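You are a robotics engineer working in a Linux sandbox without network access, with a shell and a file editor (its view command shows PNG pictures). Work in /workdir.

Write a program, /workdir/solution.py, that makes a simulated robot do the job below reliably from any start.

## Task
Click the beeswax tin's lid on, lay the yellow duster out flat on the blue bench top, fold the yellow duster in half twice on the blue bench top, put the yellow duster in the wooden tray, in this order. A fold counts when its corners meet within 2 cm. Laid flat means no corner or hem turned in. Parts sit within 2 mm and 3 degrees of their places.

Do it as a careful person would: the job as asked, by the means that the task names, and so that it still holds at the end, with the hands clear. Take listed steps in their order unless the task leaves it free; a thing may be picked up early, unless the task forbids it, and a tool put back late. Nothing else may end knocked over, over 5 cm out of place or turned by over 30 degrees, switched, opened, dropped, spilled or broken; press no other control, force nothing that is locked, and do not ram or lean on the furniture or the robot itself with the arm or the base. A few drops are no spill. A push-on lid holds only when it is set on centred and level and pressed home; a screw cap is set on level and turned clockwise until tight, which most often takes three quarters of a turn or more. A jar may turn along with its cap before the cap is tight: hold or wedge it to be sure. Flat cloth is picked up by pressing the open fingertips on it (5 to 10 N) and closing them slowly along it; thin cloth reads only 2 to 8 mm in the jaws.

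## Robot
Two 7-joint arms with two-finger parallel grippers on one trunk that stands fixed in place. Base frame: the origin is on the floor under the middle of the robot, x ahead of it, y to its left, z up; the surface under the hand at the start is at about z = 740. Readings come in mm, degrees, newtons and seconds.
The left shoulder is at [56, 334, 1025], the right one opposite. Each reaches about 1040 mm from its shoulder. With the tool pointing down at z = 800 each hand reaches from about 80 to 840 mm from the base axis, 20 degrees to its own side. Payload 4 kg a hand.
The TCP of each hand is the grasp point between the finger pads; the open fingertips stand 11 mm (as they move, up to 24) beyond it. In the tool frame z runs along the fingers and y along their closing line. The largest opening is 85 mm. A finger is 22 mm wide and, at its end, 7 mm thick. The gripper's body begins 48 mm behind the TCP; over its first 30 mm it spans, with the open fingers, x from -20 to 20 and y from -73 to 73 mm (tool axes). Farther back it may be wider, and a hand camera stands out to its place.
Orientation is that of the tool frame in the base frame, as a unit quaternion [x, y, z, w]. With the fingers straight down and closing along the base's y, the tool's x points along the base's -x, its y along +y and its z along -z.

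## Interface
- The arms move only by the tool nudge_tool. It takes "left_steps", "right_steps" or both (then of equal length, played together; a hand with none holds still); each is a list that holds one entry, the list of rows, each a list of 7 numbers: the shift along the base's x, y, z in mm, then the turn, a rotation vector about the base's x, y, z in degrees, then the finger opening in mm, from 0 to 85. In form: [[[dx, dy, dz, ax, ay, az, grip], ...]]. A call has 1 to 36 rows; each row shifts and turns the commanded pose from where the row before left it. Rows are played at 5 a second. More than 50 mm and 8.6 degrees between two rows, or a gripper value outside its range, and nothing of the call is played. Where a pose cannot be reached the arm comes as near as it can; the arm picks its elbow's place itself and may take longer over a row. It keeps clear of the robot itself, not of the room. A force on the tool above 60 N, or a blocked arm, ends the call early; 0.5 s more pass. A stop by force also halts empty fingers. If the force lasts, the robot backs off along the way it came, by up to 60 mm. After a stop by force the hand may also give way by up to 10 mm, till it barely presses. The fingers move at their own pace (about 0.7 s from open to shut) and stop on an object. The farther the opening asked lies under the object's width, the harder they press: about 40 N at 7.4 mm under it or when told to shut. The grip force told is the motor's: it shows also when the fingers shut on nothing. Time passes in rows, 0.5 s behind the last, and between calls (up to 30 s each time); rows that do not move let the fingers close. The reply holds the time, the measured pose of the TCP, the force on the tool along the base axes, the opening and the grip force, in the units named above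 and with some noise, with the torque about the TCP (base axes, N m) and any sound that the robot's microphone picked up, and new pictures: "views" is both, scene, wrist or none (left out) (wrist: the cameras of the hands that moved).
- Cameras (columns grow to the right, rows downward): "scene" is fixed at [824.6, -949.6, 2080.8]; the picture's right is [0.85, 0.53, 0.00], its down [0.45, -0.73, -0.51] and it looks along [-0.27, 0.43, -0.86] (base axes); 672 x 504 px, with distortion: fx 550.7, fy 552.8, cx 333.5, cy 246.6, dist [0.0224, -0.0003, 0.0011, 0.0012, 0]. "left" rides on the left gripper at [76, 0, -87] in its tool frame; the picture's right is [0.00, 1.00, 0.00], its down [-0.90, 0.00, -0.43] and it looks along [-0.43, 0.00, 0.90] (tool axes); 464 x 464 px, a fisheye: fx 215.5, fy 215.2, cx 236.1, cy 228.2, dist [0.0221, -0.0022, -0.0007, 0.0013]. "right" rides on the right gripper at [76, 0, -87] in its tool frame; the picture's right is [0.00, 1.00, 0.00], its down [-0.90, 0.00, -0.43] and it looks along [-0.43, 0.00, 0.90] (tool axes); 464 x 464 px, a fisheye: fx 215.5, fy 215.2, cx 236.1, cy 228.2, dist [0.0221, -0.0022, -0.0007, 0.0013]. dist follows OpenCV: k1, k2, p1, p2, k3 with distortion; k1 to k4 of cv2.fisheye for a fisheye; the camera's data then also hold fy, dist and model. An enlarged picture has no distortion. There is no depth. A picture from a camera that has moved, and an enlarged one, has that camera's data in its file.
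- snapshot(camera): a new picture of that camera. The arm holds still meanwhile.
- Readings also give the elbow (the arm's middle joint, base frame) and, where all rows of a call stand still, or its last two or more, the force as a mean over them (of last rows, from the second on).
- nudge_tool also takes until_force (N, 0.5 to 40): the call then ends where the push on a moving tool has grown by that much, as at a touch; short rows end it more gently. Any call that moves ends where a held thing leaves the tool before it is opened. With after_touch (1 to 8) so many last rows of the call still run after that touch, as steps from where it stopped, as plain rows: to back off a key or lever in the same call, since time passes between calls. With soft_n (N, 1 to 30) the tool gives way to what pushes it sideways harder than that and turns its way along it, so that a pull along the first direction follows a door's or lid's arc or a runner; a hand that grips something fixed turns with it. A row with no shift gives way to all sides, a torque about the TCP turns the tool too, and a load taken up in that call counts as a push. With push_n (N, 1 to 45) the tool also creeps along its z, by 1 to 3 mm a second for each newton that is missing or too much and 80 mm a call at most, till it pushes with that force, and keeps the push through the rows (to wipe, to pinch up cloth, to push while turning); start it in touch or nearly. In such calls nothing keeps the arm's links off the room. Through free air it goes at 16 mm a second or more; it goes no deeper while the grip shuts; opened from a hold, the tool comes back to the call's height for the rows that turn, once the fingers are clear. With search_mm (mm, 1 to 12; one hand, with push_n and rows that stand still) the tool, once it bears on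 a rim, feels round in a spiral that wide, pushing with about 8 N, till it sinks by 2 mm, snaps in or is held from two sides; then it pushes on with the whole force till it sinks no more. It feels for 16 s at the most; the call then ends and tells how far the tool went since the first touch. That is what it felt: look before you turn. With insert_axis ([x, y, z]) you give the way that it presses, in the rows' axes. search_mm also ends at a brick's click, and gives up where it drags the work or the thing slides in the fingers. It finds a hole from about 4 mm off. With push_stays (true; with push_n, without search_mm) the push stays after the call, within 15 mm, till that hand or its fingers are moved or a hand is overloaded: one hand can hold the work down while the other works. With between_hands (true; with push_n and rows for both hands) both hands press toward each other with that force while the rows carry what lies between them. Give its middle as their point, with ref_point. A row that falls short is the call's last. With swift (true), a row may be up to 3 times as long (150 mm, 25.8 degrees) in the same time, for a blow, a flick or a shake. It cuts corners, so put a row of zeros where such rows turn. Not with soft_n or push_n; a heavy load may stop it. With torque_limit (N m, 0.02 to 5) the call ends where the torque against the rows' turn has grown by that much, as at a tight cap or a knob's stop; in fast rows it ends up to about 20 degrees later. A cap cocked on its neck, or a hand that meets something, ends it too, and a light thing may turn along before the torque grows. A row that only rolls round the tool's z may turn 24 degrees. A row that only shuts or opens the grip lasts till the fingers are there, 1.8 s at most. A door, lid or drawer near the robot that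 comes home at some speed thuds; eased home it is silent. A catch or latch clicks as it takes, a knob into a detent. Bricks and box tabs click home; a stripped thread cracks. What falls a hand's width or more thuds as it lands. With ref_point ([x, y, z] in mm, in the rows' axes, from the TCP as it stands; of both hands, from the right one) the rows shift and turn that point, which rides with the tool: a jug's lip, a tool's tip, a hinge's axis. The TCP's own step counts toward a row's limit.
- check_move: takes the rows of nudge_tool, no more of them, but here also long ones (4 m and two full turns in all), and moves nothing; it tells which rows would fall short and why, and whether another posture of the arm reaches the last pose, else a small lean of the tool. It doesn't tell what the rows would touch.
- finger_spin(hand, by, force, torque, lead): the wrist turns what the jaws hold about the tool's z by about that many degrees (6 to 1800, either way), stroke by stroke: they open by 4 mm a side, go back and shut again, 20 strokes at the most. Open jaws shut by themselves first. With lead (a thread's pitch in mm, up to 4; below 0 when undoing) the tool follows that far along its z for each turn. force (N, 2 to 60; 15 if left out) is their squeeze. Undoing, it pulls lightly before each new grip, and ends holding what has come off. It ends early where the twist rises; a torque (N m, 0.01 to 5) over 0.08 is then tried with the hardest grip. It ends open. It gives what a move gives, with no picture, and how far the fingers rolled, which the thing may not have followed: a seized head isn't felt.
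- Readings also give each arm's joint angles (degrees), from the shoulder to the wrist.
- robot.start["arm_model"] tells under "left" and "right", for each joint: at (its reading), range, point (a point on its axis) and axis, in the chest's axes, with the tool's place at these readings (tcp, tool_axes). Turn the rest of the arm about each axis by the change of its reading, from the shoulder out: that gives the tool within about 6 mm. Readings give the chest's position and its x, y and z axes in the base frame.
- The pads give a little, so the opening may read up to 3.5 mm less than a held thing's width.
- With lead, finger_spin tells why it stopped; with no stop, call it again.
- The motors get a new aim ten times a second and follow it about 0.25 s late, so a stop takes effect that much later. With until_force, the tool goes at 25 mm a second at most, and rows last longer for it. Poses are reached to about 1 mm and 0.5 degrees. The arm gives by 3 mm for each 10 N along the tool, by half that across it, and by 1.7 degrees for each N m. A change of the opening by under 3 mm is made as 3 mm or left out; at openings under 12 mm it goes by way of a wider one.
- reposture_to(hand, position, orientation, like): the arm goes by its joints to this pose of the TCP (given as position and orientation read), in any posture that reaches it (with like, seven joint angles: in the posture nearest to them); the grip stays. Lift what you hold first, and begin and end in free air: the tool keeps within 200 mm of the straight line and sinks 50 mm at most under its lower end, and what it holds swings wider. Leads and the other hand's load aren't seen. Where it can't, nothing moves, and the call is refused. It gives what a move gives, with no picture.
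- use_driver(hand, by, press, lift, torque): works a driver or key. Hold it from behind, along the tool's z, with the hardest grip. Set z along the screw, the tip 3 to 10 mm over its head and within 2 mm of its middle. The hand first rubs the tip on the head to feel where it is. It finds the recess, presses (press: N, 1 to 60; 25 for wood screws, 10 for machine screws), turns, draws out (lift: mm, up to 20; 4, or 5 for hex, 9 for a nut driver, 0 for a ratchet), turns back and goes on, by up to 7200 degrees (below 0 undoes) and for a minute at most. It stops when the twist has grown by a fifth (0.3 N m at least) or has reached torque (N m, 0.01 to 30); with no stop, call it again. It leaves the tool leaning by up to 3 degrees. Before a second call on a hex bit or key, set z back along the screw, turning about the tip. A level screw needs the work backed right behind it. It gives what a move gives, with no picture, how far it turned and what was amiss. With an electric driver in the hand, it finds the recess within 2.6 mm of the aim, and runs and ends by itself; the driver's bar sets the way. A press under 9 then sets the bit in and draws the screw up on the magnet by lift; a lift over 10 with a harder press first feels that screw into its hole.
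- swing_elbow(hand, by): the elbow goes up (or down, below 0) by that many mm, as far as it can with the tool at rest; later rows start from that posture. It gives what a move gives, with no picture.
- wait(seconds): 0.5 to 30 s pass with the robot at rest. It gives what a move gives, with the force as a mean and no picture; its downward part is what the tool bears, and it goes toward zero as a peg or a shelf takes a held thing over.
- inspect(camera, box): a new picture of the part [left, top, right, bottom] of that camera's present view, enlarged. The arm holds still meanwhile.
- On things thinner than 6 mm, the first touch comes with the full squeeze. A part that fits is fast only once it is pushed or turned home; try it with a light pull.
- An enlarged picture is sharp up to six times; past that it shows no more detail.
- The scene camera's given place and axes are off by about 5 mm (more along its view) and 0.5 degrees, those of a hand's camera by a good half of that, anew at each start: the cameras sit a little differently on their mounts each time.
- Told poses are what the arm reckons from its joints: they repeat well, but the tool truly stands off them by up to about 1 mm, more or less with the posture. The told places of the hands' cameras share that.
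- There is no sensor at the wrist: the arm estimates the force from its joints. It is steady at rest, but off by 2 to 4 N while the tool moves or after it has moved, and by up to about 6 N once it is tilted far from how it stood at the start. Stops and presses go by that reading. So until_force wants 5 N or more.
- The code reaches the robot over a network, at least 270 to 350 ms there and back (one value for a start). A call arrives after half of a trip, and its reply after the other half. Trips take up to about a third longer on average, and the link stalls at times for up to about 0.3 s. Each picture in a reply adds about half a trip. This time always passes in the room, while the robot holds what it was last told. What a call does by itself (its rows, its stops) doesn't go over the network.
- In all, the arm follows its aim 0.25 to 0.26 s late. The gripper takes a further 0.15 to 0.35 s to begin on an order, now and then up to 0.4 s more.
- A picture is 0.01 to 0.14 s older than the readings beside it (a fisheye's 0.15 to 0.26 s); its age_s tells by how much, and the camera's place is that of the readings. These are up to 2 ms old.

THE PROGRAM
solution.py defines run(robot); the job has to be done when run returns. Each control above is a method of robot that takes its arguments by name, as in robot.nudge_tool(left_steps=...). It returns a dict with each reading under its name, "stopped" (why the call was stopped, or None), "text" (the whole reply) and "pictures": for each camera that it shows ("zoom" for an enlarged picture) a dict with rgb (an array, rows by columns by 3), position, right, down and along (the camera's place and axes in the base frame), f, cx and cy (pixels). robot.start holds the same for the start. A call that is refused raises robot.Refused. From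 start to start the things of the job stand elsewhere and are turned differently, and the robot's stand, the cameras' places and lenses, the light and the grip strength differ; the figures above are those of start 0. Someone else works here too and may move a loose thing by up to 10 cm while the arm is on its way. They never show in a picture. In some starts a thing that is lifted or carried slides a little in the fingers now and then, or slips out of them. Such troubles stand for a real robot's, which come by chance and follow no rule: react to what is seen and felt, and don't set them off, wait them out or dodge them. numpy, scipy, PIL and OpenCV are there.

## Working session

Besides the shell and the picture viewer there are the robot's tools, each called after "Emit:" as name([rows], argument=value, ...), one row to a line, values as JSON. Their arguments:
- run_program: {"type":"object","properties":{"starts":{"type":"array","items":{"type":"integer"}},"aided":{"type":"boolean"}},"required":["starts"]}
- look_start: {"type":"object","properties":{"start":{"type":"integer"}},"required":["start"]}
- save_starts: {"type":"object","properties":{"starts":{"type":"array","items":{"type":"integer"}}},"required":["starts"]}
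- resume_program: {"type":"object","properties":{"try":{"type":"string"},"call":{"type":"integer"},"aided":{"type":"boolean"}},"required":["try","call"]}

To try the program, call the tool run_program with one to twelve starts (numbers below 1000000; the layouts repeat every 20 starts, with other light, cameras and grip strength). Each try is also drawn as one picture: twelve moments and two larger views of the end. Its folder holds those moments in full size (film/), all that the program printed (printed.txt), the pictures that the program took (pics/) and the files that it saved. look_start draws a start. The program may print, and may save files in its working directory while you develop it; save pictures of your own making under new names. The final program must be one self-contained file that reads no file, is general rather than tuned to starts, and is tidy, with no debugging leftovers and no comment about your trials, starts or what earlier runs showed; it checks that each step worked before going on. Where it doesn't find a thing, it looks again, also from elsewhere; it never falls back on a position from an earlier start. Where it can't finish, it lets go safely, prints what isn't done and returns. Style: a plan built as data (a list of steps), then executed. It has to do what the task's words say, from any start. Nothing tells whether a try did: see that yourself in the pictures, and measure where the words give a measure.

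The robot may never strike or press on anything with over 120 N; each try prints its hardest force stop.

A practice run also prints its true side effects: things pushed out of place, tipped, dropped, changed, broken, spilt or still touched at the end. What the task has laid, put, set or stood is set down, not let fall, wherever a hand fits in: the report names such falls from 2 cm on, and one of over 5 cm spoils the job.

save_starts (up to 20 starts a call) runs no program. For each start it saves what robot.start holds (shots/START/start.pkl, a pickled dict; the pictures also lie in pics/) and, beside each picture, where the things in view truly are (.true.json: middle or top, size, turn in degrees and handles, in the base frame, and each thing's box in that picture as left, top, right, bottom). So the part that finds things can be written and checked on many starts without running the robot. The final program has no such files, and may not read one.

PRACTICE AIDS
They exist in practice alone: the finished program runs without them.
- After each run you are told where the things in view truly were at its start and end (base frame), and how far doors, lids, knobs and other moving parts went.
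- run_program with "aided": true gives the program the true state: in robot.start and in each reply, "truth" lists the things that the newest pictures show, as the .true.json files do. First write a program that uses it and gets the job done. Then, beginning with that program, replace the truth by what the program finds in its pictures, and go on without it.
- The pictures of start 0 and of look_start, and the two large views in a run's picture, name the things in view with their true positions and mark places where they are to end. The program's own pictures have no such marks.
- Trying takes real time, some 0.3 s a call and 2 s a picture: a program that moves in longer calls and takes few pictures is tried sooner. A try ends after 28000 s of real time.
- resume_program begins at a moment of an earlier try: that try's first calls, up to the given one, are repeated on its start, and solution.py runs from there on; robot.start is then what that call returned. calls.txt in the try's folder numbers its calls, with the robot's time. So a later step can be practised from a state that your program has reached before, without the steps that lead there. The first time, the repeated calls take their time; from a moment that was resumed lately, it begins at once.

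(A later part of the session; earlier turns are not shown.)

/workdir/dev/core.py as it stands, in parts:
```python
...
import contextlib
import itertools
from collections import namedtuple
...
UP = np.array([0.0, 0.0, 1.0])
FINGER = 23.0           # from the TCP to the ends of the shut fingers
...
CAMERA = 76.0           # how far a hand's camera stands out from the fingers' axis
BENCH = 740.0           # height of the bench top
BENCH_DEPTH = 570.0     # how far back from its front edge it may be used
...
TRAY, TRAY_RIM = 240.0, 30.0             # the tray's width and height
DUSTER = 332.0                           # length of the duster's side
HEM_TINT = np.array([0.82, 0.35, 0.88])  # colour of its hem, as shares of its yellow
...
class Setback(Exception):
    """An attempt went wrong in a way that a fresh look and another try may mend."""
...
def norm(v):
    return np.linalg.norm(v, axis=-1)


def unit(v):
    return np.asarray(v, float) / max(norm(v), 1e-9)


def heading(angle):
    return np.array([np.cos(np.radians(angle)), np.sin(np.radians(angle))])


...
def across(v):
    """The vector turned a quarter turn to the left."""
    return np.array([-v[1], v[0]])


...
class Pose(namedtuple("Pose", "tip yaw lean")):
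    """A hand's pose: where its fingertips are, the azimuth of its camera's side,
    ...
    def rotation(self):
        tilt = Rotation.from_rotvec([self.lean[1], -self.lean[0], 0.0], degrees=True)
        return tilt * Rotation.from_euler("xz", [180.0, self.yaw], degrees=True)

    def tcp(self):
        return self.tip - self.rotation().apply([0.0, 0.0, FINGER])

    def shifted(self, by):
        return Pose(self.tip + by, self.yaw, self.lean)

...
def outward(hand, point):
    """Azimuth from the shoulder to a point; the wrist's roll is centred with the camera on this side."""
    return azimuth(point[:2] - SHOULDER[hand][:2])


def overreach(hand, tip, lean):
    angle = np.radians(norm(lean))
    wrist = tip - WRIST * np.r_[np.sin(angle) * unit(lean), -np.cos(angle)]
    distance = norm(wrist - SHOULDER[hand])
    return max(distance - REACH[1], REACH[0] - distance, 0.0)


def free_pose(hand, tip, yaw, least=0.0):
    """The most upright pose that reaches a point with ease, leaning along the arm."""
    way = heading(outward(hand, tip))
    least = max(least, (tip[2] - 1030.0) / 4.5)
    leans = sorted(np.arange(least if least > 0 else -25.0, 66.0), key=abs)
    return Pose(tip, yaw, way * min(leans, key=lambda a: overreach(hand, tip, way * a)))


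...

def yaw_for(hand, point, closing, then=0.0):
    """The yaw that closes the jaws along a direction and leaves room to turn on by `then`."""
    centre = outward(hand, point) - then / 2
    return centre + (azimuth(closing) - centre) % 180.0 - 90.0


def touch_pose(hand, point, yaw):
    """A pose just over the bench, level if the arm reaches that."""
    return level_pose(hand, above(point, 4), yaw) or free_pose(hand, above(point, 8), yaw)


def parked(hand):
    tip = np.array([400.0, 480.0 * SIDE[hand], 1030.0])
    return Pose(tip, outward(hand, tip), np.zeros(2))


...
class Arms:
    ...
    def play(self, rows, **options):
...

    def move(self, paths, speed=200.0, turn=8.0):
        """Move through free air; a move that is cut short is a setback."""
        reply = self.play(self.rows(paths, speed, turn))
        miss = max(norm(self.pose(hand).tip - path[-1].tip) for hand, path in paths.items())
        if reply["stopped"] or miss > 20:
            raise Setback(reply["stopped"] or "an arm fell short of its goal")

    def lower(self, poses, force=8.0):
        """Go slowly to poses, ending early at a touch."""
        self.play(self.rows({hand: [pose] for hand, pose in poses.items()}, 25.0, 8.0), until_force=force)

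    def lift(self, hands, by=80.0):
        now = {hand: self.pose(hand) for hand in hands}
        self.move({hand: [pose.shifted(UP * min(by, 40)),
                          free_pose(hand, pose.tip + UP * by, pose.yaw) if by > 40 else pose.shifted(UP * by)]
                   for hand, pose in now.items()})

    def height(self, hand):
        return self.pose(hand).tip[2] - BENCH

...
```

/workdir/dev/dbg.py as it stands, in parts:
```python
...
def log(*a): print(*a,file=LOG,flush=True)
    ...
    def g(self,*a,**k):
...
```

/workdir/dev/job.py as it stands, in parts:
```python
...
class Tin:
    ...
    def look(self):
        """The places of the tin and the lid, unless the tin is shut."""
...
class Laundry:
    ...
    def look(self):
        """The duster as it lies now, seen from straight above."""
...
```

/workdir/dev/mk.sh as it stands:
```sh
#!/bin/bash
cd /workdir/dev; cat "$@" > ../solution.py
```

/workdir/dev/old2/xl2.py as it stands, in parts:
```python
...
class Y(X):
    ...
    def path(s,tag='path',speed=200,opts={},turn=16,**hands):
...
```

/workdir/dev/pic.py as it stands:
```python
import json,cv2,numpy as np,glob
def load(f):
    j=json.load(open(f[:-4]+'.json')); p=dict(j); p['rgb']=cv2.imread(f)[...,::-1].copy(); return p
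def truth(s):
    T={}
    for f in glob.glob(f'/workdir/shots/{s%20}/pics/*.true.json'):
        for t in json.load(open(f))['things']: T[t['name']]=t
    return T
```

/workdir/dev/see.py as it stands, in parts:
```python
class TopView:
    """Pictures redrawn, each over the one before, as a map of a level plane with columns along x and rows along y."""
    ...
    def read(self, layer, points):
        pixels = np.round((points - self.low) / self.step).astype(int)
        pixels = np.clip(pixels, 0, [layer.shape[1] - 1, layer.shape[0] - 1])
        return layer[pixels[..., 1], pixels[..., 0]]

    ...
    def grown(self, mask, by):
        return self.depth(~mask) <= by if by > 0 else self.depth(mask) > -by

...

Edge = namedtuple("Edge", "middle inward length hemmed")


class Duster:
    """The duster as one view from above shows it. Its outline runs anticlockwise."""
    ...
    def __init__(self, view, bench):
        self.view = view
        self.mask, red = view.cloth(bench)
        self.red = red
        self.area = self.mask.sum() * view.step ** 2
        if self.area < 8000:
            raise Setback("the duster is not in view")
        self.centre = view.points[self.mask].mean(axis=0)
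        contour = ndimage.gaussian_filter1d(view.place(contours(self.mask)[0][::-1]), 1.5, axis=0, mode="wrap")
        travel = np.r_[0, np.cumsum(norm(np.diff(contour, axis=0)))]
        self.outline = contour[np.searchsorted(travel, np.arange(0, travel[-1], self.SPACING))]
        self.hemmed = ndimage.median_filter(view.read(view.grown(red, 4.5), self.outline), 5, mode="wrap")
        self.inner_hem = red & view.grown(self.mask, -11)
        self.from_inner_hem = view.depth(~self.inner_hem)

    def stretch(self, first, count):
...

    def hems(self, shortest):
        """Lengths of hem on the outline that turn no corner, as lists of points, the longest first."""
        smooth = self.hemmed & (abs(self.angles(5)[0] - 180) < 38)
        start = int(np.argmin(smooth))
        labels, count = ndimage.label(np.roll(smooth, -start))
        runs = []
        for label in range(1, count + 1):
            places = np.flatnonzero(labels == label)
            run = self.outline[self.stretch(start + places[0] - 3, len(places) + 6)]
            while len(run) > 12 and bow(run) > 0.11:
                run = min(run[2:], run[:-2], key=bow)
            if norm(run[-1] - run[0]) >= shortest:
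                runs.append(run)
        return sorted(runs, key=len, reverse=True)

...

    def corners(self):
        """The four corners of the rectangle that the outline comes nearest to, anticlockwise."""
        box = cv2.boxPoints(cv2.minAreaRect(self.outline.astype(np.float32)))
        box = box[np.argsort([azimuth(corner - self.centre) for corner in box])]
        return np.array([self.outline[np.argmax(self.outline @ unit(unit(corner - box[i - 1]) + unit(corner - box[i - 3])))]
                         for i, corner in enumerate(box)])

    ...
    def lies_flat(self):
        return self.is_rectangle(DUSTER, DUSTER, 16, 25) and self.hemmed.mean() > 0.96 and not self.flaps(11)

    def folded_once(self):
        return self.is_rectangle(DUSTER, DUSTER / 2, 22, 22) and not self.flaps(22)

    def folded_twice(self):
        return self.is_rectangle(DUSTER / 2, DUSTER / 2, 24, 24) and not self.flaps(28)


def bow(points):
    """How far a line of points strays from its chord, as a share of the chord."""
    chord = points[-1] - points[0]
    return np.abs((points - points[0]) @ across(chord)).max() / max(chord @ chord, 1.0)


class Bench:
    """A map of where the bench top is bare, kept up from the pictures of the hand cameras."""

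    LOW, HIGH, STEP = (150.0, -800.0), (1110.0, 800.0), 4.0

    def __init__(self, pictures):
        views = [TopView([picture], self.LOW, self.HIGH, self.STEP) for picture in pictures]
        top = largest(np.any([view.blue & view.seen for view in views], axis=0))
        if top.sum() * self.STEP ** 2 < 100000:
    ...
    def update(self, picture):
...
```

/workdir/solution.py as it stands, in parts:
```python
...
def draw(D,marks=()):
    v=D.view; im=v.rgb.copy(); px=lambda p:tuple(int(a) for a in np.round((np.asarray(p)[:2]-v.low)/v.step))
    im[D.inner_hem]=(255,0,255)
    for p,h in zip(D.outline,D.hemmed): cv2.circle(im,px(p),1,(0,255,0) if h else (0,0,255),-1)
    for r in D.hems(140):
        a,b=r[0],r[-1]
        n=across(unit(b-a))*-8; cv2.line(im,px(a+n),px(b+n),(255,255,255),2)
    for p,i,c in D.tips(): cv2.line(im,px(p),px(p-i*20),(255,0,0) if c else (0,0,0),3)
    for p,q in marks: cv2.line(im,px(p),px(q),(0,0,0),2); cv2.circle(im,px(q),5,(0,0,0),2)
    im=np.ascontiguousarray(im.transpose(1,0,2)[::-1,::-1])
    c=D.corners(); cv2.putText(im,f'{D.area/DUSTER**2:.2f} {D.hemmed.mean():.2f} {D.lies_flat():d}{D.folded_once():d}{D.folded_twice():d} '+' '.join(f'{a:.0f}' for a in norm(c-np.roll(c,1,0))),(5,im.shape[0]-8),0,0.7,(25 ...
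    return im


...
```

View /workdir/dev/s.png

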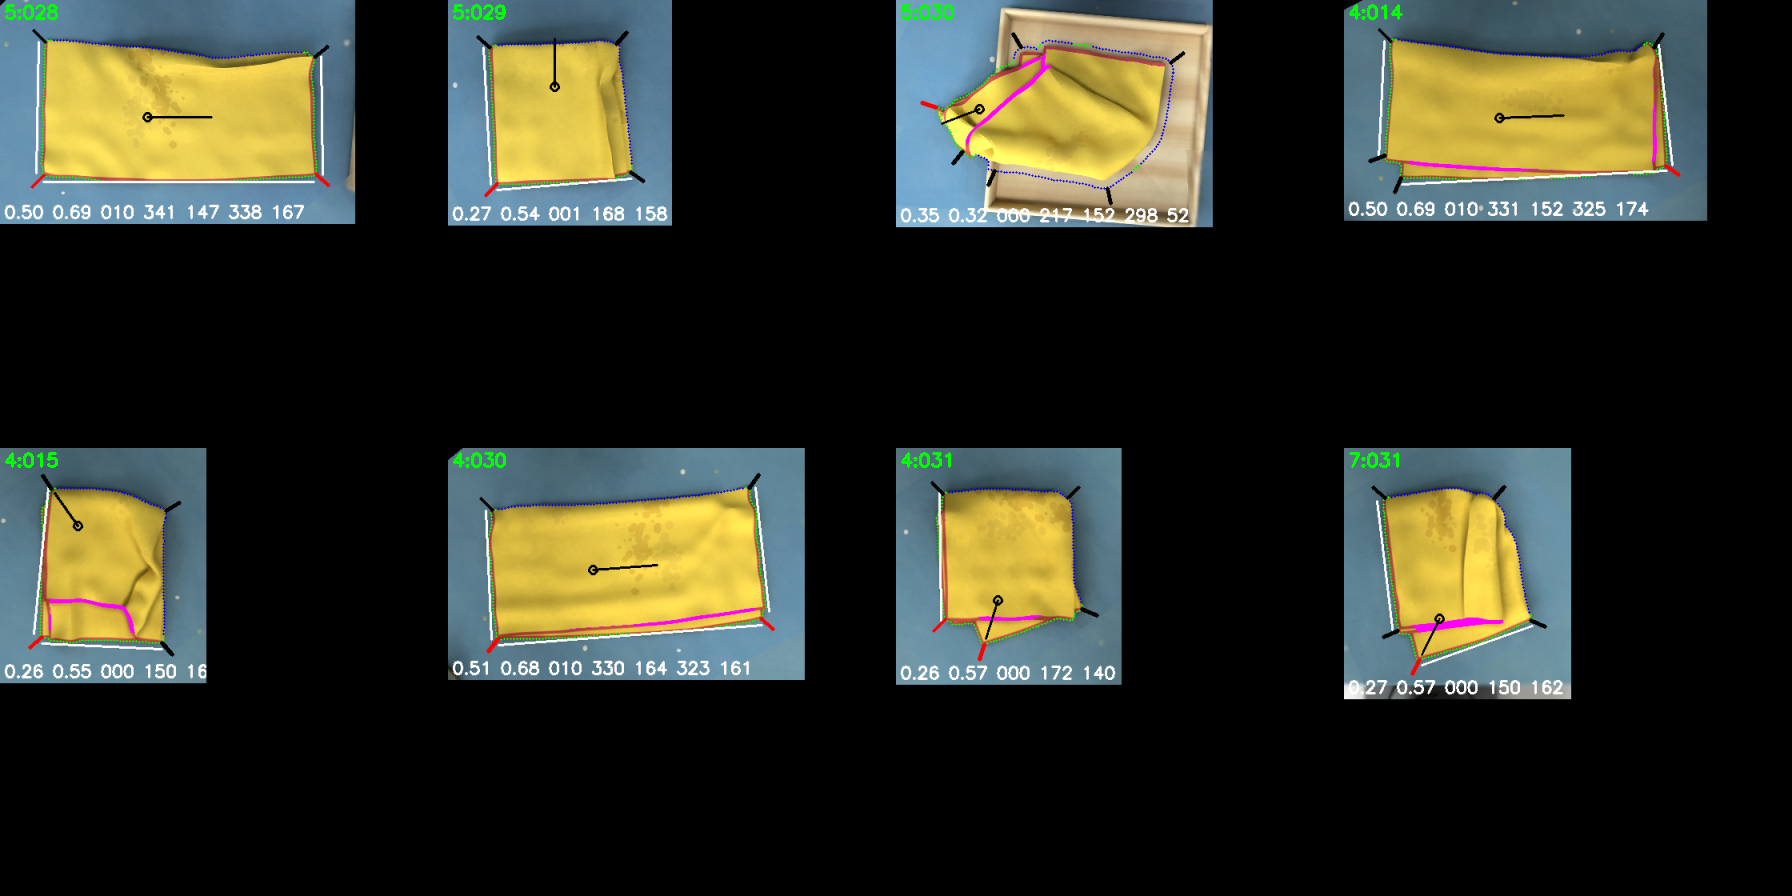

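```bash
cd /workdir/dev; cat > f.sh <<'E'
#!/bin/bash
# f.sh RUN_startN from to [width]
sed -n "/$2/,/$3/p" /workdir/runs/$1/log.txt | grep -v 'stops so far' | sed -E -e 's/ real=[0-9]*//' -e 's/ \[[-0-9 ]*\] \[[-0-9 ]*\]$//' -e 's/ [lr]:\[[0-9.]*, -?[0-9.]*, 10[56][0-9.]*\] F\[[^]]*\] g[0-9.\/]*//' | cut -c1-${4:-170}
E
chmod +x f.sh; for s in 0 1 2 3 4 5 6 7; do echo == $s; grep -E 'SIGHT|SEAT|TOP|heard|SETBACK.*(lid|tin)' ../runs/025_start$s/log.txt | head -14| cut -c1-110; done; ./f.sh 025_start2 SETBACK XXX | head -60 | tail -28
```

```text
== 0
   SIGHT lettered True [343.8 333.9] true ([342.0, 334.0, 745.0], 0)
   SEAT [1.2 2.1 0. ]
   SIGHT lettered False [401.7  64.9] true ([400.0, 65.0, 754.0], 0)
   SEAT [ 2.1 -0.2  0. ]
   SETBACK <run_path>.Setback: the lid slid in the jaws
   SIGHT lettered True [322.8 131.7] true ([321.0, 132.0, 745.0], 0)
   SEAT [ 1.3  1.3 -0. ]
   SIGHT lettered False [401.7  64.9] true ([400.0, 65.0, 754.0], 0)
   SEAT [1.4 0.  0. ]
     > heard: snap
   SIGHT lettered True [402.9  64.7] true ([401.0, 65.0, 764.0], 0)
   TOP 28.300184019138054
== 1
   SIGHT lettered True [422.8 506.4] true ([425.0, 507.0, 745.0], 0)
   SEAT [-0.6 -0.8  0. ]
   SIGHT lettered False [403.5 381.1] true ([406.0, 381.0, 754.0], 0)
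   SEAT [-1.2 -0.1 -0. ]
     > heard: snap
   SIGHT lettered True [404.5 381.5] true ([407.0, 382.0, 764.0], 0)
   TOP 28.500460432806744
== 2
   SIGHT lettered True [478.  414.8] true ([478.0, 414.0, 745.0], 0)
   SEAT [ 0.8 -1.3 -0. ]
   SIGHT lettered False [594.8 122.4] true ([595.0, 121.0, 754.0], 0)
   SEAT [-0.7 -2.4 -0. ]
   SETBACK <run_path>.Setback: the lid slid in the jaws
   SIGHT lettered True [504.9 169. ] true ([505.0, 168.0, 745.0], 0)
   SEAT [ 0.8 -1.4  0. ]
   SIGHT lettered False [595.  122.4] true ([595.0, 121.0, 754.0], 0)
   SEAT [ 0.5 -1.8 -0. ]
     > heard: snap
   SIGHT lettered True [595.6 123.5] true ([596.0, 122.0, 764.0], 0)
   SIGHT lettered True [597.9 122.7] true ([598.0, 122.0, 764.0], 0)
   SIGHT lettered True [600.  121.7] true ([600.0, 121.0, 764.0], 0)
   SIGHT lettered True [602.4 120.6] true ([603.0, 120.0, 764.0], 0)
== 3
   SIGHT lettered True [356.7 453.8] true ([357.0, 452.0, 745.0], 0)
   SEAT [-3.3 -0.7  0. ]
   SIGHT lettered False [379.3 351.2] true ([380.0, 350.0, 754.0], 0)
   SEAT [-2.5 -1.7 -0. ]
   SIGHT lettered True [379.  351.6] true ([380.0, 350.0, 766.0], 0)
     > heard: snap
   TOP 28.300367663955125
== 4
   SIGHT lettered True [319.5 315.3] true ([322.0, 316.0, 745.0], 0)
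   SEAT [-0.7 -1.5  0. ]
   SETBACK <run_path>.Setback: the tin or its lid is not where it was seen
   SIGHT lettered True [308.8 112.7] true ([311.0, 113.0, 745.0], 0)
   SEAT [-1.7  1.4 -0. ]
   SIGHT lettered False [368.5 148.6] true ([371.0, 149.0, 754.0], 0)
   SEAT [-2.1  1.6 -0. ]
     > heard: snap
   SIGHT lettered True [368.  147.6] true ([370.0, 148.0, 764.0], 0)
   TOP 28.300919619277646
== 5
   SIGHT lettered True [453.8 497.3] true ([453.0, 496.0, 745.0], 0)
   SEAT [-8.5 -1.1 -0.1]
   SIGHT lettered False [447.6 374.6] true ([448.0, 374.0, 754.0], 0)
   SEAT [-7.5 -1.5  0. ]
     > heard: snap
   SIGHT lettered True [447.5 376.1] true ([448.0, 375.0, 764.0], 0)
   TOP 28.80078248122602
== 6
   SIGHT lettered True [440.  495.6] true ([441.0, 494.0, 745.0], 0)
   SEAT [ 1.3 -1.7 -0. ]
   SIGHT lettered False [472.2 364.9] true ([473.0, 363.0, 754.0], 0)
   SEAT [ 0.2 -2.2  0. ]
     > heard: snap
   SIGHT lettered True [472.7 367.4] true ([474.0, 366.0, 764.0], 0)
   TOP 28.40041409358521
== 7
   SIGHT lettered True [412.4 442.9] true ([410.0, 443.0, 745.0], 0)
   SEAT [-3.4  1.6  0. ]
   SIGHT lettered False [495.2 282.9] true ([493.0, 283.0, 754.0], 0)
   SEAT [-3.2 -0.  -0. ]
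   SETBACK <run_path>.Setback: the lid slid in the jaws
   SIGHT lettered True [395.8 208.9] true ([394.0, 209.0, 745.0], 0)
   SEAT [-2.3  0.2 -0. ]
   SIGHT lettered False [495.4 282.9] true ([493.0, 283.0, 754.0], 0)
   SEAT [-2.   1.1  0. ]
   SIGHT lettered True [497.3 283. ] true ([495.0, 283.0, 766.0], 0)
     > heard: snap
   TOP 28.700598506935375
[press_home] t=94.5 #62 l:[596.1, 123.2, 805.6] F[0.8, 0.3, 0.5] g0.0/22.8
   SETBACK <run_path>.Setback: an arm fell short of its goal
[make_safe] t=96.0 #63 l:[595.6, 124.3, 915.7] F[0.2, -0.3, 0.1] g0.0/22.3
[view_from] t=97.9 #64 r:[400.2, -480.2, 1052.7] F[-0.4, -0.6, 2.7] g85.3/0.1
[view_from] t=100.7 #66 r:[399.8, -479.9, 1053.1] F[-0.3, 0.4, 2.3] g85.3/0.0
[view_from] t=104.0 #68 r:[399.8, -479.9, 1053.1] F[-0.9, -0.6, 0.9] g85.3/0.0
[view_from] t=107.0 #70 r:[399.9, -480.0, 1053.0] F[-1.2, -0.1, 2.0] g85.3/0.0
[view_from] t=110.8 #72 r:[400.3, -479.5, 1053.2] F[-1.2, 1.4, 1.1] g85.3/0.0
   TINLOOK {'lid': array([599.2, 120. ])} true ([598.0, 122.0, 754.0], 0) ([598.0, 122.0, 764.0], 0)
[view_from] t=113.7 #74 l:[528.7, 148.3, 811.1] F[0.9, 0.7, -0.3] g84.7/0.0
   SIGHT lettered True [597.9 122.7] true ([598.0, 122.0, 764.0], 0)
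[press_home] t=118.0 #77 l:[597.7, 120.8, 815.8] F[-0.2, 1.8, 0.3] g0.0/22.6
[press_home] t=120.1 #78 l:[597.4, 122.9, 793.5] F[-0.3, 0.5, 1.7] g0.0/17.4
     > stopped in row 6 (left hand): the force on the tool changed by as much as was asked; the commanded pose now lies on the row's line, as far along as the tool got
[press_home] t=123.0 #79 l:[599.2, 122.1, 792.6] F[-9.8, 5.2, 35.6] g0.0/17.7
[press_home] t=124.2 #80 l:[597.9, 122.4, 806.0] F[0.5, 0.3, -0.6] g0.0/22.3
   SETBACK <run_path>.Setback: an arm fell short of its goal
[make_safe] t=125.7 #81 l:[597.1, 122.5, 915.6] F[0.6, 0.3, -0.9] g0.0/22.5
[view_from] t=128.2 #82 r:[399.7, -479.9, 1053.2] F[-0.9, 0.5, 1.7] g85.3/0.1
[view_from] t=130.5 #84 r:[400.8, -480.8, 1053.1] F[-0.6, 1.5, 0.8] g85.3/0.1
[view_from] t=133.1 #86 r:[399.3, -478.9, 1052.8] F[-2.3, 1.4, 2.2] g85.3/0.0
[view_from] t=136.2 #88 r:[400.2, -480.1, 1053.3] F[-1.1, 0.6, -0.3] g85.3/0.0
[view_from] t=140.0 #90 r:[400.2, -480.0, 1053.3] F[-0.7, -0.6, 1.7] g85.3/0.1
   TINLOOK {'lid': array([602.5, 119. ])} true ([600.0, 121.0, 754.0], 0) ([600.0, 121.0, 764.0], 0)
[view_from] t=143.0 #92 l:[531.8, 146.7, 811.6] F[0.4, -0.7, 0.3] g85.3/0.0
   SIGHT lettered True [600.  121.7] true ([600.0, 121.0, 764.0], 0)
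[press_home] t=146.5 #95 l:[600.3, 120.7, 815.6] F[-0.2, 0.5, -0.1] g0.0/22.5
[press_home] t=148.7 #96 l:[600.1, 122.0, 793.4] F[0.5, 0.6, 2.6] g0.0/18.1
```

```bash
cd /workdir/dev; ./f.sh 025_start1 x005_look x007_look | grep -E 'press_on|pinch|SETB'; grep -h '\[pinch\]' ../runs/025_start1/log.txt | grep -oE 'g[0-9.]+/[0-9.]+' | grep -v g8[45] | tr '\n' ' '; echo; for s in 0 4 5; do grep -B4 'SETBACK.*short' ../runs/025_start$s/log.txt | grep -E '>|CARRY' | grep -v 'stops so' | cut -c1-260; done
```

```text
[press_on] t=228.4 #123 r:[588.2, 2.6, 799.3] F[0.0, -0.5, 0.5] g49.9/0.1
[press_on] t=230.7 #124 r:[588.1, 2.0, 765.4] F[1.3, 0.1, 1.6] g49.9/0.0
[press_on] t=232.7 #125 r:[588.4, 2.9, 762.9] F[0.8, -0.5, 7.8] g50.6/1.7
[pinch] t=234.8 #126 r:[576.5, 24.1, 766.7] F[1.3, -1.4, 9.1] g3.5/5.7
[pinch] t=237.0 #127 r:[574.3, 23.4, 767.3] F[1.2, -0.3, 2.8] g1.9/42.6
   SETBACK <run_path>.Setback: the pinch did not take the cloth
[press_on] t=255.2 #139 l:[453.3, 244.0, 799.8] F[0.0, -1.1, -0.5] g50.6/0.1
[press_on] t=258.2 #140 l:[454.5, 246.2, 765.1] F[1.1, 0.1, -0.7] g50.6/0.0
[press_on] t=260.3 #141 l:[455.6, 245.8, 762.2] F[-0.2, -0.1, 8.1] g50.9/0.7
[pinch] t=262.4 #142 l:[482.1, 245.6, 765.7] F[2.9, -1.4, 9.7] g12.8/1.1
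[pinch] t=264.0 #143 l:[480.1, 245.9, 765.8] F[1.1, 0.3, 1.9] g1.9/42.1
   SETBACK <run_path>.Setback: the pinch did not take the cloth
g6.4/29.0 g5.1/12.5 g49.9/0.0 g5.1/7.8 g49.9/0.1 g5.1/8.5 g49.9/0.1 g3.8/32.1 g49.9/0.1 g3.5/5.7 g1.9/42.6 g12.8/1.1 g49.6/0.1 g1.9/42.1 g49.6/0.1 g3.5/12.1 g49.6/0.1 g7.7/28.7 g49.6/0.1 g3.5/42.7 g3.2/5.2 g3.2/5.1 g3.2/16.6 g49.9/0.0 g4.5/8.1 g49.9/0.1 g4.5/7.2 g49.9/0.0 g7.0/27.9 g4.8/10.1 g4.5/8.7 g5.8/30.9 g4.5/9.2 g50.6/0.1 g4.5/8.2 g50.6/0.0 g6.1/21.3 g50.6/0.1 g12.2/0.9 g50.6/0.1 g1.6/43.1 g50.6/0.1 g6.4/9.5 g50.6/0.1 g5.8/7.2 g50.6/0.1 g4.5/15.5 g50.6/0.1 g4.8/5.4 g1.6/43.2 g4.8/13.7 g49.9/0.0 g4.5/3.9 g49.9/0.0 g1.6/42.6 g49.9/0.0 g8.0/27.9 g49.9/0.0 g4.8/12.5 g3.2/38.1 g3.5/9.9 g3.2/43.2 g3.5/10.2 g2.9/8.3 g3.8/14.3 g2.9/8.1 g3.8/14.5 g4.5/13.0 g4.8/4.4 g1.9/42.5 g6.4/34.7 
     > left hand out of reach, approached as far as the arm can: row 1 (row 1: joint 4 at its end (1 is at the shoulder); short by 11.0 mm and 0.0 degrees)
   SETBACK <run_path>.Setback: an arm fell short of its goal
     > left hand out of reach, approached as far as the arm can: row 3 (row 3: joint 4 at its end (1 is at the shoulder); short by 6.0 mm and 0.0 degrees)
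   SETBACK <run_path>.Setback: an arm fell short of its goal
     > right hand out of reach, approached as far as the arm can: row 1 (row 1: the arm would meet the other arm; short by 20.0 mm and 0.0 degrees)
   SETBACK <run_path>.Setback: an arm fell short of its goal
     > right hand out of reach, approached as far as the arm can: row 5 (row 5: joint 4 at its end (1 is at the shoulder); short by 0.0 mm and 0.0 degrees)
     > right hand out of reach, approached as far as the arm can: row 1 (row 1: joint 4 at its end (1 is at the shoulder); short by 10.0 mm and 0.0 degrees)
   SETBACK <run_path>.Setback: an arm fell short of its goal
     > left hand out of reach, approached as far as the arm can: row 1 (row 1: joint 4 at its end (1 is at the shoulder); short by 11.0 mm and 0.0 degrees)
     > the left forearm leant on something, up to 4 N
   SETBACK <run_path>.Setback: an arm fell short of its goal
```

```bash
cd /workdir/dev
cat > ld.py <<'E'
import sys,glob,pickle,time; sys.path.insert(0,'/workdir')
from solution import *
np.set_printoptions(precision=0, suppress=True, linewidth=200)
def ld(f):
    (pics,a,k),b,T=pickle.load(open(f,'rb'))
    B=Bench.__new__(Bench); B.__dict__.update(b); B.view=TopView([pics[0]],Bench.LOW,Bench.HIGH,Bench.STEP)
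    return Duster(TopView(pics,*a,**k),B),B,T
def files(*specs):
    f=[]
    for r in specs:
        r,*rg=r.split(':'); g=sorted(glob.glob(f'/workdir/runs/{r}/x*look.pkl'))
        f+=[g[int(i)-1] for i in rg[0].split(',')] if len(rg)==1 else g[int(rg[0])-1:int(rg[1])] if rg else g
    return f
def up(im): return np.ascontiguousarray(im.transpose(1,0,2)[::-1,::-1])
def grid(ims,cols,size,labels,out='/workdir/dev/s.png'):
    rows=(len(ims)+cols-1)//cols; o=np.zeros((rows*size[1],cols*size[0],3),np.uint8)
    for i,(im,l) in enumerate(zip(ims,labels)):
        k=min(size[0]/im.shape[1],size[1]/im.shape[0],1); im=cv2.resize(im,None,fx=k,fy=k,interpolation=cv2.INTER_AREA); cv2.putText(im,l,(2,14),0,0.5,(255,255,255),2)
        y,x=i//cols*size[1],i%cols*size[0]; o[y:y+im.shape[0],x:x+im.shape[1]]=im[:size[1],:size[0]]
    cv2.imwrite(out,o[...,::-1])
def lab(f): return f.split('/')[-2].split('start')[-1]+':'+f.split('/')[-1][1:4]
E
./mk.sh core.py see.py plan.py job.py; cat > t4.py <<'E'
from ld import *
fs=files('025_start0:2,5,8,11','025_start1:2,8,10,13','025_start5:2,4,6,8','025_start7:2,3,13,14')
grid([up(ld(f)[0].view.rgb) for f in fs],4,(480,340),[lab(f) for f in fs])
E
python3 t4.py
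```

```text
(no output)
```

View /workdir/dev/s.png

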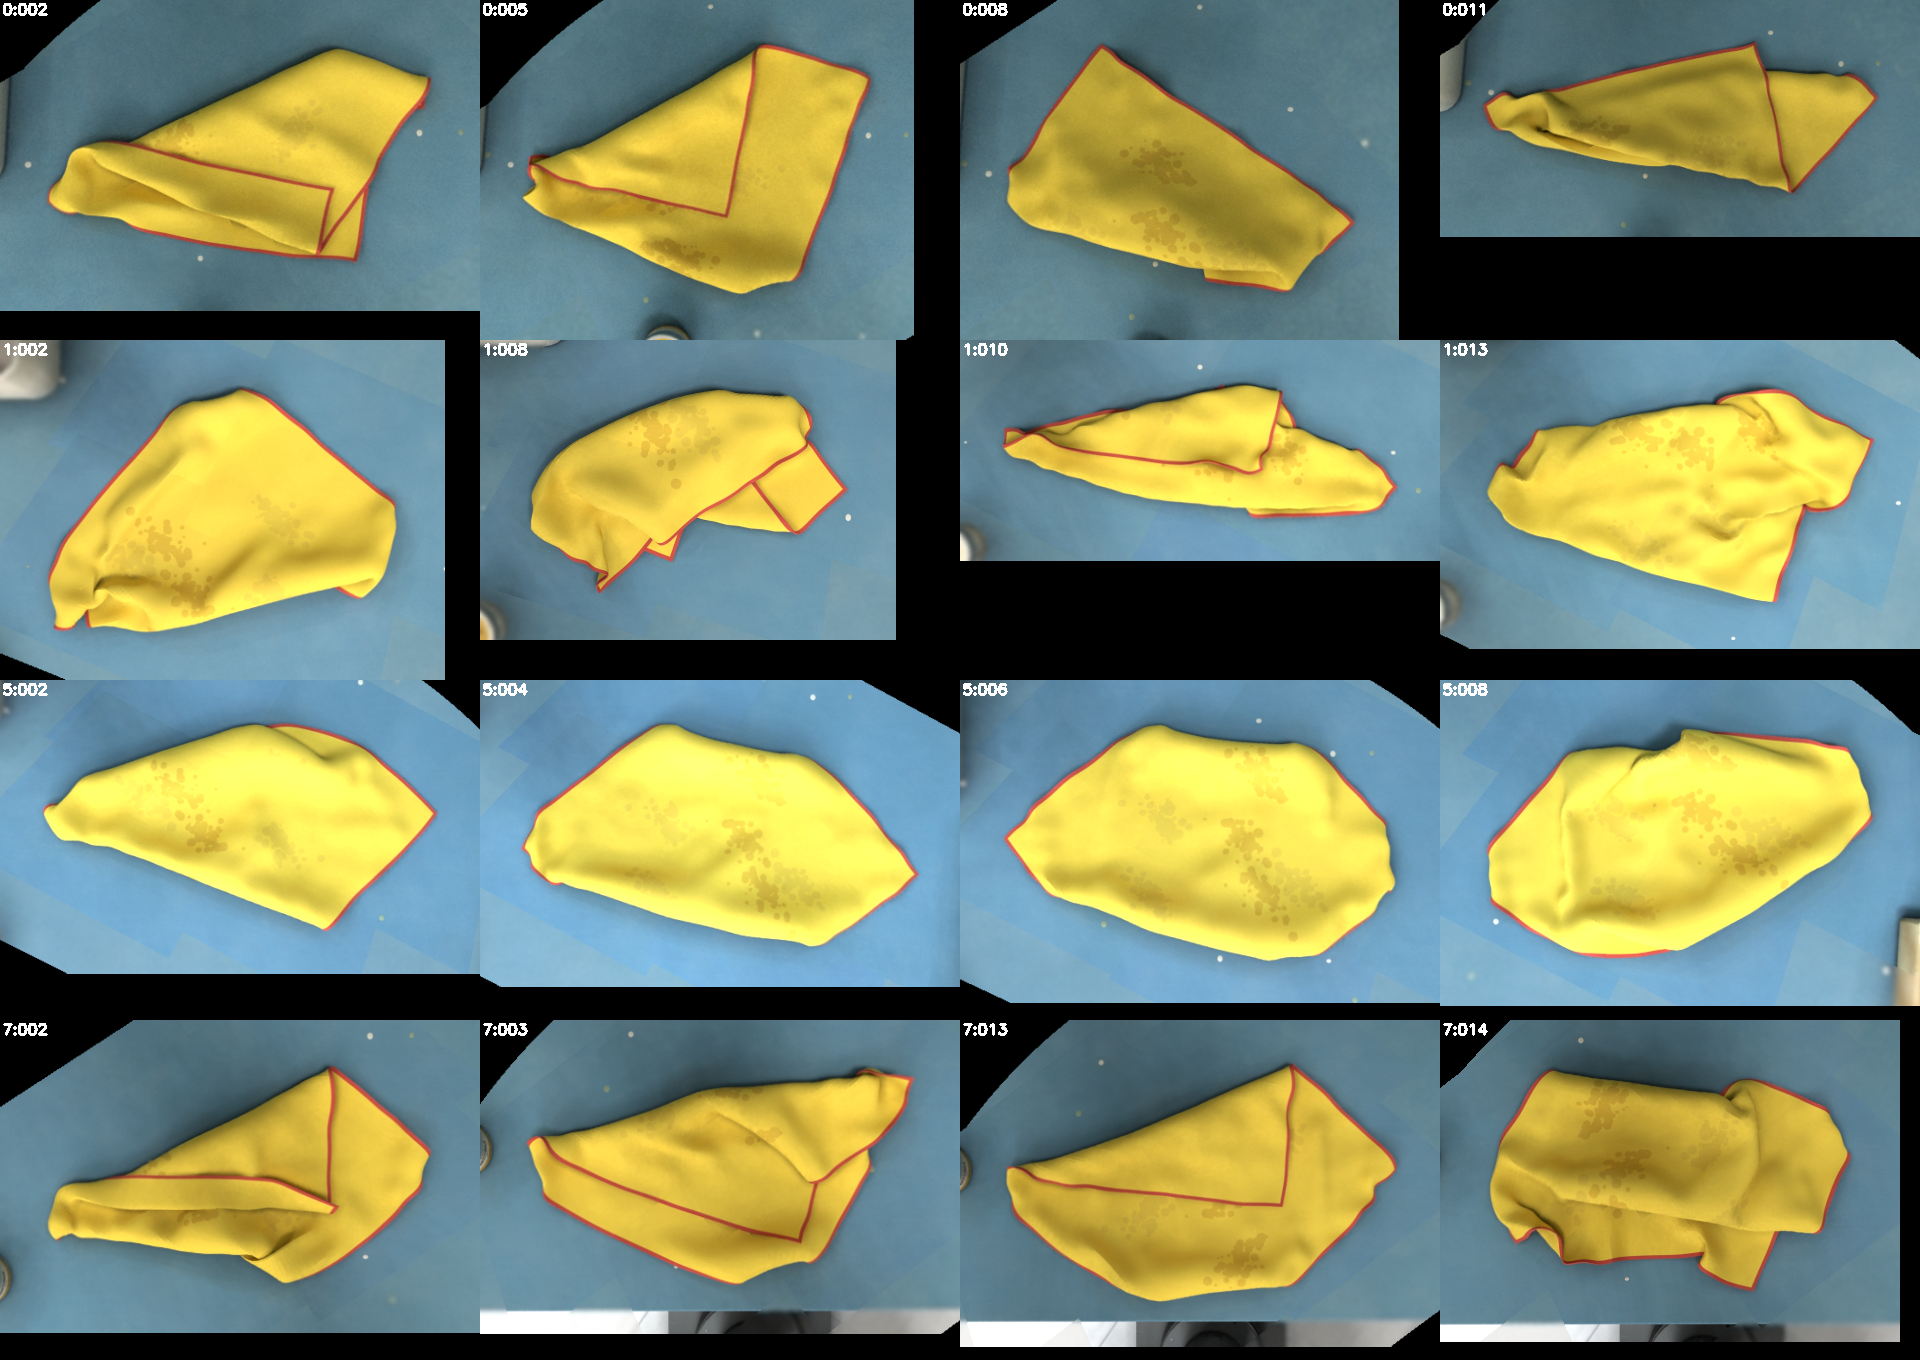

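```bash
cd /workdir/dev; grep -h -B3 -A1 -E 'leant|touch|struck' ../runs/025_start*/log.txt | grep -v 'stops so' | cut -c1-250 | head -30; python3 - <<'E'
from pic import *
for s in range(20):
    T=truth(s); print(s,'front',T['blue bench top']['top'][0]-290,'y',T['blue bench top']['top'][1],'tin',T['beeswax tin']['centre'][:2],'tray',T['duster tray']['top'][:2],'gap',T['beeswax tin']['centre'][1]-27-T['duster tray']['top'][1]-125)
E
```

```text
[sweep] t=1070.6 #523 real=6381 l:[744.2, 65.2, 767.2] F[0.3, -0.5, -0.3] g19.7/0.1 r:[412.5, 90.1, 765.6] F[2.8, 2.0, 7.1] g20.4/0.0 [ 21  86 -50   1  50  93  73] [ 25  61 -49  83  50  59   0]
[sweep] t=1072.4 #524 real=6386 l:[743.3, 64.8, 797.1] F[1.8, -0.5, -1.8] g19.7/0.1 r:[412.0, 89.7, 801.9] F[1.4, 2.1, -1.0] g20.4/0.0 [ 21  84 -50   2  50  94  73] [ 24  58 -50  82  47  63   1]
     > left hand out of reach, approached as far as the arm can: row 1 (row 1: joint 4 at its end (1 is at the shoulder); short by 11.0 mm and 0.0 degrees)
     > the left forearm leant on something, up to 4 N
   SETBACK <run_path>.Setback: an arm fell short of its goal
0 front 238.0 y -60.0 tin [400.0, 65.0] tray [391.0, -471.0] gap 384.0
1 front 338.0 y -10.0 tin [406.0, 381.0] tray [483.0, -326.0] gap 555.0
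2 front 388.0 y -60.0 tin [595.0, 121.0] tray [531.0, -470.0] gap 439.0
3 front 288.0 y -10.0 tin [380.0, 350.0] tray [427.0, -437.0] gap 635.0
4 front 238.0 y -60.0 tin [323.0, 221.0] tray [388.0, -473.0] gap 542.0
5 front 338.0 y 40.0 tin [448.0, 374.0] tray [489.0, -358.0] gap 580.0
6 front 388.0 y -10.0 tin [473.0, 363.0] tray [523.0, -404.0] gap 615.0
7 front 338.0 y -10.0 tin [493.0, 283.0] tray [491.0, -460.0] gap 591.0
8 front 238.0 y -10.0 tin [420.0, 159.0] tray [380.0, -414.0] gap 421.0
9 front 338.0 y -160.0 tin [446.0, 88.0] tray [477.0, -574.0] gap 510.0
10 front 288.0 y -60.0 tin [369.0, 455.0] tray [414.0, -450.0] gap 753.0
11 front 238.0 y -110.0 tin [466.0, 39.0] tray [384.0, -520.0] gap 407.0
12 front 338.0 y -60.0 tin [461.0, 304.0] tray [485.0, -452.0] gap 604.0
13 front 438.0 y -10.0 tin [530.0, 389.0] tray [575.0, -466.0] gap 703.0
14 front 388.0 y -60.0 tin [466.0, 183.0] tray [518.0, -420.0] gap 451.0
15 front 388.0 y -110.0 tin [577.0, 94.0] tray [531.0, -483.0] gap 425.0
16 front 288.0 y -10.0 tin [340.0, 213.0] tray [445.0, -406.0] gap 467.0
17 front 288.0 y -10.0 tin [535.0, 255.0] tray [438.0, -425.0] gap 528.0
18 front 288.0 y -60.0 tin [479.0, 58.0] tray [415.0, -485.0] gap 391.0
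19 front 438.0 y -60.0 tin [532.0, 132.0] tray [587.0, -475.0] gap 455.0
```

```bash
cd /workdir/dev; mkdir -p v025; cp core.py see.py plan.py job.py dbg.py draw.py v025/; python3 - <<'E'
import re
def sub(s,a,b):
    assert a in s, a
    return s.replace(a,b)
def cut(s,a,b,new):
    i=s.index(a); j=s.index(b,i); return s[:i]+new+s[j:]
s=open('core.py').read()
s=sub(s,'DUSTER = 332.0 ','DUSTER = 330.0 ')
s=cut(s,'def free_pose','def yaw_for','''def free_pose(hand, tip, yaw, aside=(0.0, 0.0)):
    """The most upright pose that reaches a point with ease, leaning along the arm and by `aside`."""
    way = heading(outward(hand, tip))
    least = (tip[2] - 1030.0) / 4.5
    leans = [way * angle + aside for angle in sorted(np.arange(least if least > 0 else -25.0, 66.0), key=abs)]
    return Pose(tip, yaw, min(leans, key=lambda lean: overreach(hand, tip, lean)))


def level_poses(hand, tip, yaw):
    """Poses that reach a point with both fingertips equally high, the most upright first."""
    leans = [heading(yaw) * angle for angle in sorted(range(-26, 27, 2), key=abs)]
    return [Pose(tip + UP * 0.19 * norm(lean), yaw, lean) for lean in leans if overreach(hand, tip, lean) == 0]


def apart(first, second):
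    """Whether two hands have room for each other's cameras."""
    return norm(first.behind(CAMERA_BACK) - second.behind(CAMERA_BACK)) >= HAND_WIDTH


def side_by_side(choices):
    """The most upright poses, one from each hand's list, that keep the hands apart; or None."""
    fitting = [poses for poses in itertools.product(*choices.values()) if len(poses) == 1 or apart(*poses)]
    return dict(zip(choices, min(fitting, key=lambda poses: sum(pose.lean @ pose.lean for pose in poses)))) if fitting else None


def splay(offset):
    """The lean that keeps a hand clear of the other, when it is so far from the middle between them."""
    sine = max(HAND_WIDTH / 2 + 2 - norm(offset), 0.0) / CAMERA_BACK
    return -unit(offset) * np.degrees(np.arcsin(sine))


''')
s=cut(s,'def touch_pose','def parked','')
s=sub(s,'''    def tcp(self):
        return self.tip - self.rotation().apply([0.0, 0.0, FINGER])
''','''    def behind(self, by):
        return self.tip - self.rotation().apply([0.0, 0.0, by])

    def tcp(self):
        return self.behind(FINGER)
''')
s=sub(s,'''BENCH = 740.0 ''','''CAMERA_BACK = 110.0     # how far it sits behind the fingertips
HAND_WIDTH = 196.0      # the room that a hand needs there
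BENCH = 740.0 ''')
s=cut(s,'    def move(self','    def lower','''    def miss(self, goals):
        return max(norm(self.pose(hand).tip - goal.tip) for hand, goal in goals.items())

    def move(self, paths, speed=200.0, turn=8.0):
        """Move through free air; a move that is cut short is a setback."""
        goals = {hand: path[-1] for hand, path in paths.items()}
        reply = self.play(self.rows(paths, speed, turn))
        if not reply["stopped"] and self.miss(goals) > 8:
            reply = self.play(self.rows({hand: [goal] for hand, goal in goals.items()}, 100.0, turn))
        if reply["stopped"] or self.miss(goals) > 25:
            raise Setback(reply["stopped"] or "an arm fell short of its goal")

''')
s=cut(s,'    def lift(self','    def height','''    def lift(self, hands, by=80.0):
        now = {hand: self.pose(hand) for hand in hands}
        self.move({hand: [pose.shifted(UP * min(by, 30)), free_pose(hand, pose.tip + UP * by, pose.yaw, pose.lean)]
                   for hand, pose in now.items()})

''')
open('core.py','w').write(s)

s=open('see.py').read()
s=sub(s,'''Edge = namedtuple("Edge", "middle inward length hemmed")
''','''Edge = namedtuple("Edge", "middle inward length hemmed")
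Hem = namedtuple("Hem", "points cornered")  # the points run with the cloth on their left; is each end a corner?
''')
s=sub(s,'''        self.from_inner_hem = view.depth(~self.inner_hem)
''','''        self.redness = cv2.GaussianBlur(red.astype(np.float32), (0, 0), 1.5 / view.step)
''')
s=cut(s,'    def hems(self','    def corners(self','''    def rays(self, points, azimuths, length):
        """How red it is along rays from points."""
        steps = heading(azimuths).T[:, None] * np.linspace(3, length, 8)[:, None]
        return self.view.read(self.redness, points[..., None, None, :] + steps).mean(axis=-1)

    @functools.cached_property
    def hem_corners(self):
        """Where two hems meet square: the place and the hems' azimuths, with the cloth between them anticlockwise."""
        points = self.view.points[self.redness > 0.4]
        arms = self.rays(points, np.arange(0, 360, 10), 26)
        arms -= 0.7 * np.roll(arms, 18, axis=1)
        scores = np.stack([np.minimum(arms, np.roll(arms, -gap, axis=1)) for gap in range(7, 12)], axis=-1)
        depth = self.view.depth(self.mask)
        found = []
        while scores.size and scores.max() > 0.33:
            index, first, gap = np.unravel_index(scores.argmax(), scores.shape)
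            point, legs = points[index], np.array([first, first + 7 + gap]) * 10.0
            scores[norm(points - point) < 20] = 0
            doubles_back = self.view.read(depth, point) < 8 and self.view.read(depth, point + heading(legs).T * 24).max() > 14
            if self.view.read(self.mask, point + heading(legs.mean()) * 20) and not doubles_back:
                found.append((point, legs))
        return found

    def trace(self, point, way):
        """Follow a hem for as long as it runs on without a bend."""
        points, ways = [point], [way]
        turns = np.arange(-21, 22, 7)
        while len(points) < 90:
            scores = self.rays(points[-1], ways[-1] + turns, 12) - 0.002 * abs(turns)
            way = ways[-1] + turns[np.argmax(scores)]
            if scores.max() < 0.25 or abs(way - np.median(ways[-16:])) > 36 or abs(way - np.median(ways[:10])) > 55:
                break
            points.append(points[-1] + self.SPACING * heading(way))
            ways.append(way)
        return points

    def hems(self):
        """The lengths of hem of which it is plain on which side their cloth lies."""
        runs = []
        for point, (first, second) in self.hem_corners:
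            runs += [self.trace(point, first), self.trace(point, second)[::-1]]
        angles, inward = self.angles(5)
        for index in np.flatnonzero(self.hemmed & (abs(angles - 180) < 15))[::3]:
            point = self.outline[index] + heading(inward[index]) * 2
            if all(norm(run - point).min() > 8 for run in runs):
                runs.append(self.trace(point, inward[index] + 90)[:0:-1] + self.trace(point, inward[index] - 90))
        hems = []
        for run in sorted(map(np.array, runs), key=len, reverse=True):
            if len(run) > 20 and all(norm(hem.points - run[len(run) // 2]).min() > 6 for hem in hems):
                near = [[point for point, _ in self.hem_corners if norm(point - end) < 14] for end in run[[0, -1]]]
                run[[0, -1]] = [points[0] if points else end for points, end in zip(near, run[[0, -1]])]
                hems.append(Hem(run, [bool(points) for points in near]))
        return hems

    @functools.cached_property
    def shade(self):
        """How dark a line of shadow or hem is at each place, as lies along the edge of an upper layer."""
        green = cv2.GaussianBlur(self.view.rgb[..., 1].astype(np.float32), (0, 0), 1.0)
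        dark = cv2.morphologyEx(green, cv2.MORPH_BLACKHAT, np.ones((13, 13), np.uint8))
        return dark / (green + dark + 1) * self.view.grown(self.mask, -6)

    def tips(self):
        """The outline's points that stick out: place, way inward, and whether each is a hemmed corner."""
        angles, halfway = self.angles(9)
        sharpest = (angles == ndimage.minimum_filter1d(angles, 13, mode="wrap")) & (angles < 150)
        return [(self.outline[i], heading(halfway[i]), any(norm(point - self.outline[i]) < 12 for point, _ in self.hem_corners))
                for i in np.flatnonzero(sharpest)]

''')
s=cut(s,'def bow(points)','class Bench','')
open('see.py','w').write(s)
s=open('core.py').read().replace('import itertools','import functools\nimport itertools'); open('core.py','w').write(s)
E
cat > draw.py <<'E'
def draw(D,marks=()):
    v=D.view; im=v.rgb.copy(); px=lambda p:tuple(int(a) for a in np.round((np.asarray(p)[:2]-v.low)/v.step))
    im[(D.shade>0.16)&~D.red]=(255,0,255)
    for h in D.hems():
        r=h.points; n=np.array([across(unit(b-a)) for a,b in zip(r[:-1],r[1:])])*-6
        cv2.polylines(im,[np.array([px(p) for p in r[1:]+n])],False,(255,255,255),2)
    for p,l in D.hem_corners: cv2.line(im,px(p),px(p-heading(l.mean())*20),(0,255,0),3)
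    for p,q in marks: cv2.line(im,px(p),px(q),(0,0,0),2); cv2.circle(im,px(q),5,(0,0,0),2)
    im=np.ascontiguousarray(im.transpose(1,0,2)[::-1,::-1])
    c=D.corners(); cv2.putText(im,f'{D.area/DUSTER**2:.2f} {D.hemmed.mean():.2f} {D.lies_flat():d}{D.folded_once():d}{D.folded_twice():d} '+' '.join(f'{a:.0f}' for a in norm(c-np.roll(c,1,0))),(5,im.shape[0]-8),0,0.7,(255,255,255),2)
    return im
E
./mk.sh core.py see.py plan.py job.py draw.py; cat > t4.py <<'E'
from ld import *
fs=files('025_start0:1,2,3,5,8,11,15,19','025_start1:2,8,10,13,26','025_start5:2,4,6,8,12','025_start7:2,3,4,13,14','025_start6:4,5,8,9,11','025_start4:4,5')
t=time.time(); grid([draw(ld(f)[0]) for f in fs],6,(320,250),[lab(f) for f in fs]); print((time.time()-t)/len(fs))
E
python3 t4.py
```

```text
0.3426952600479126
```

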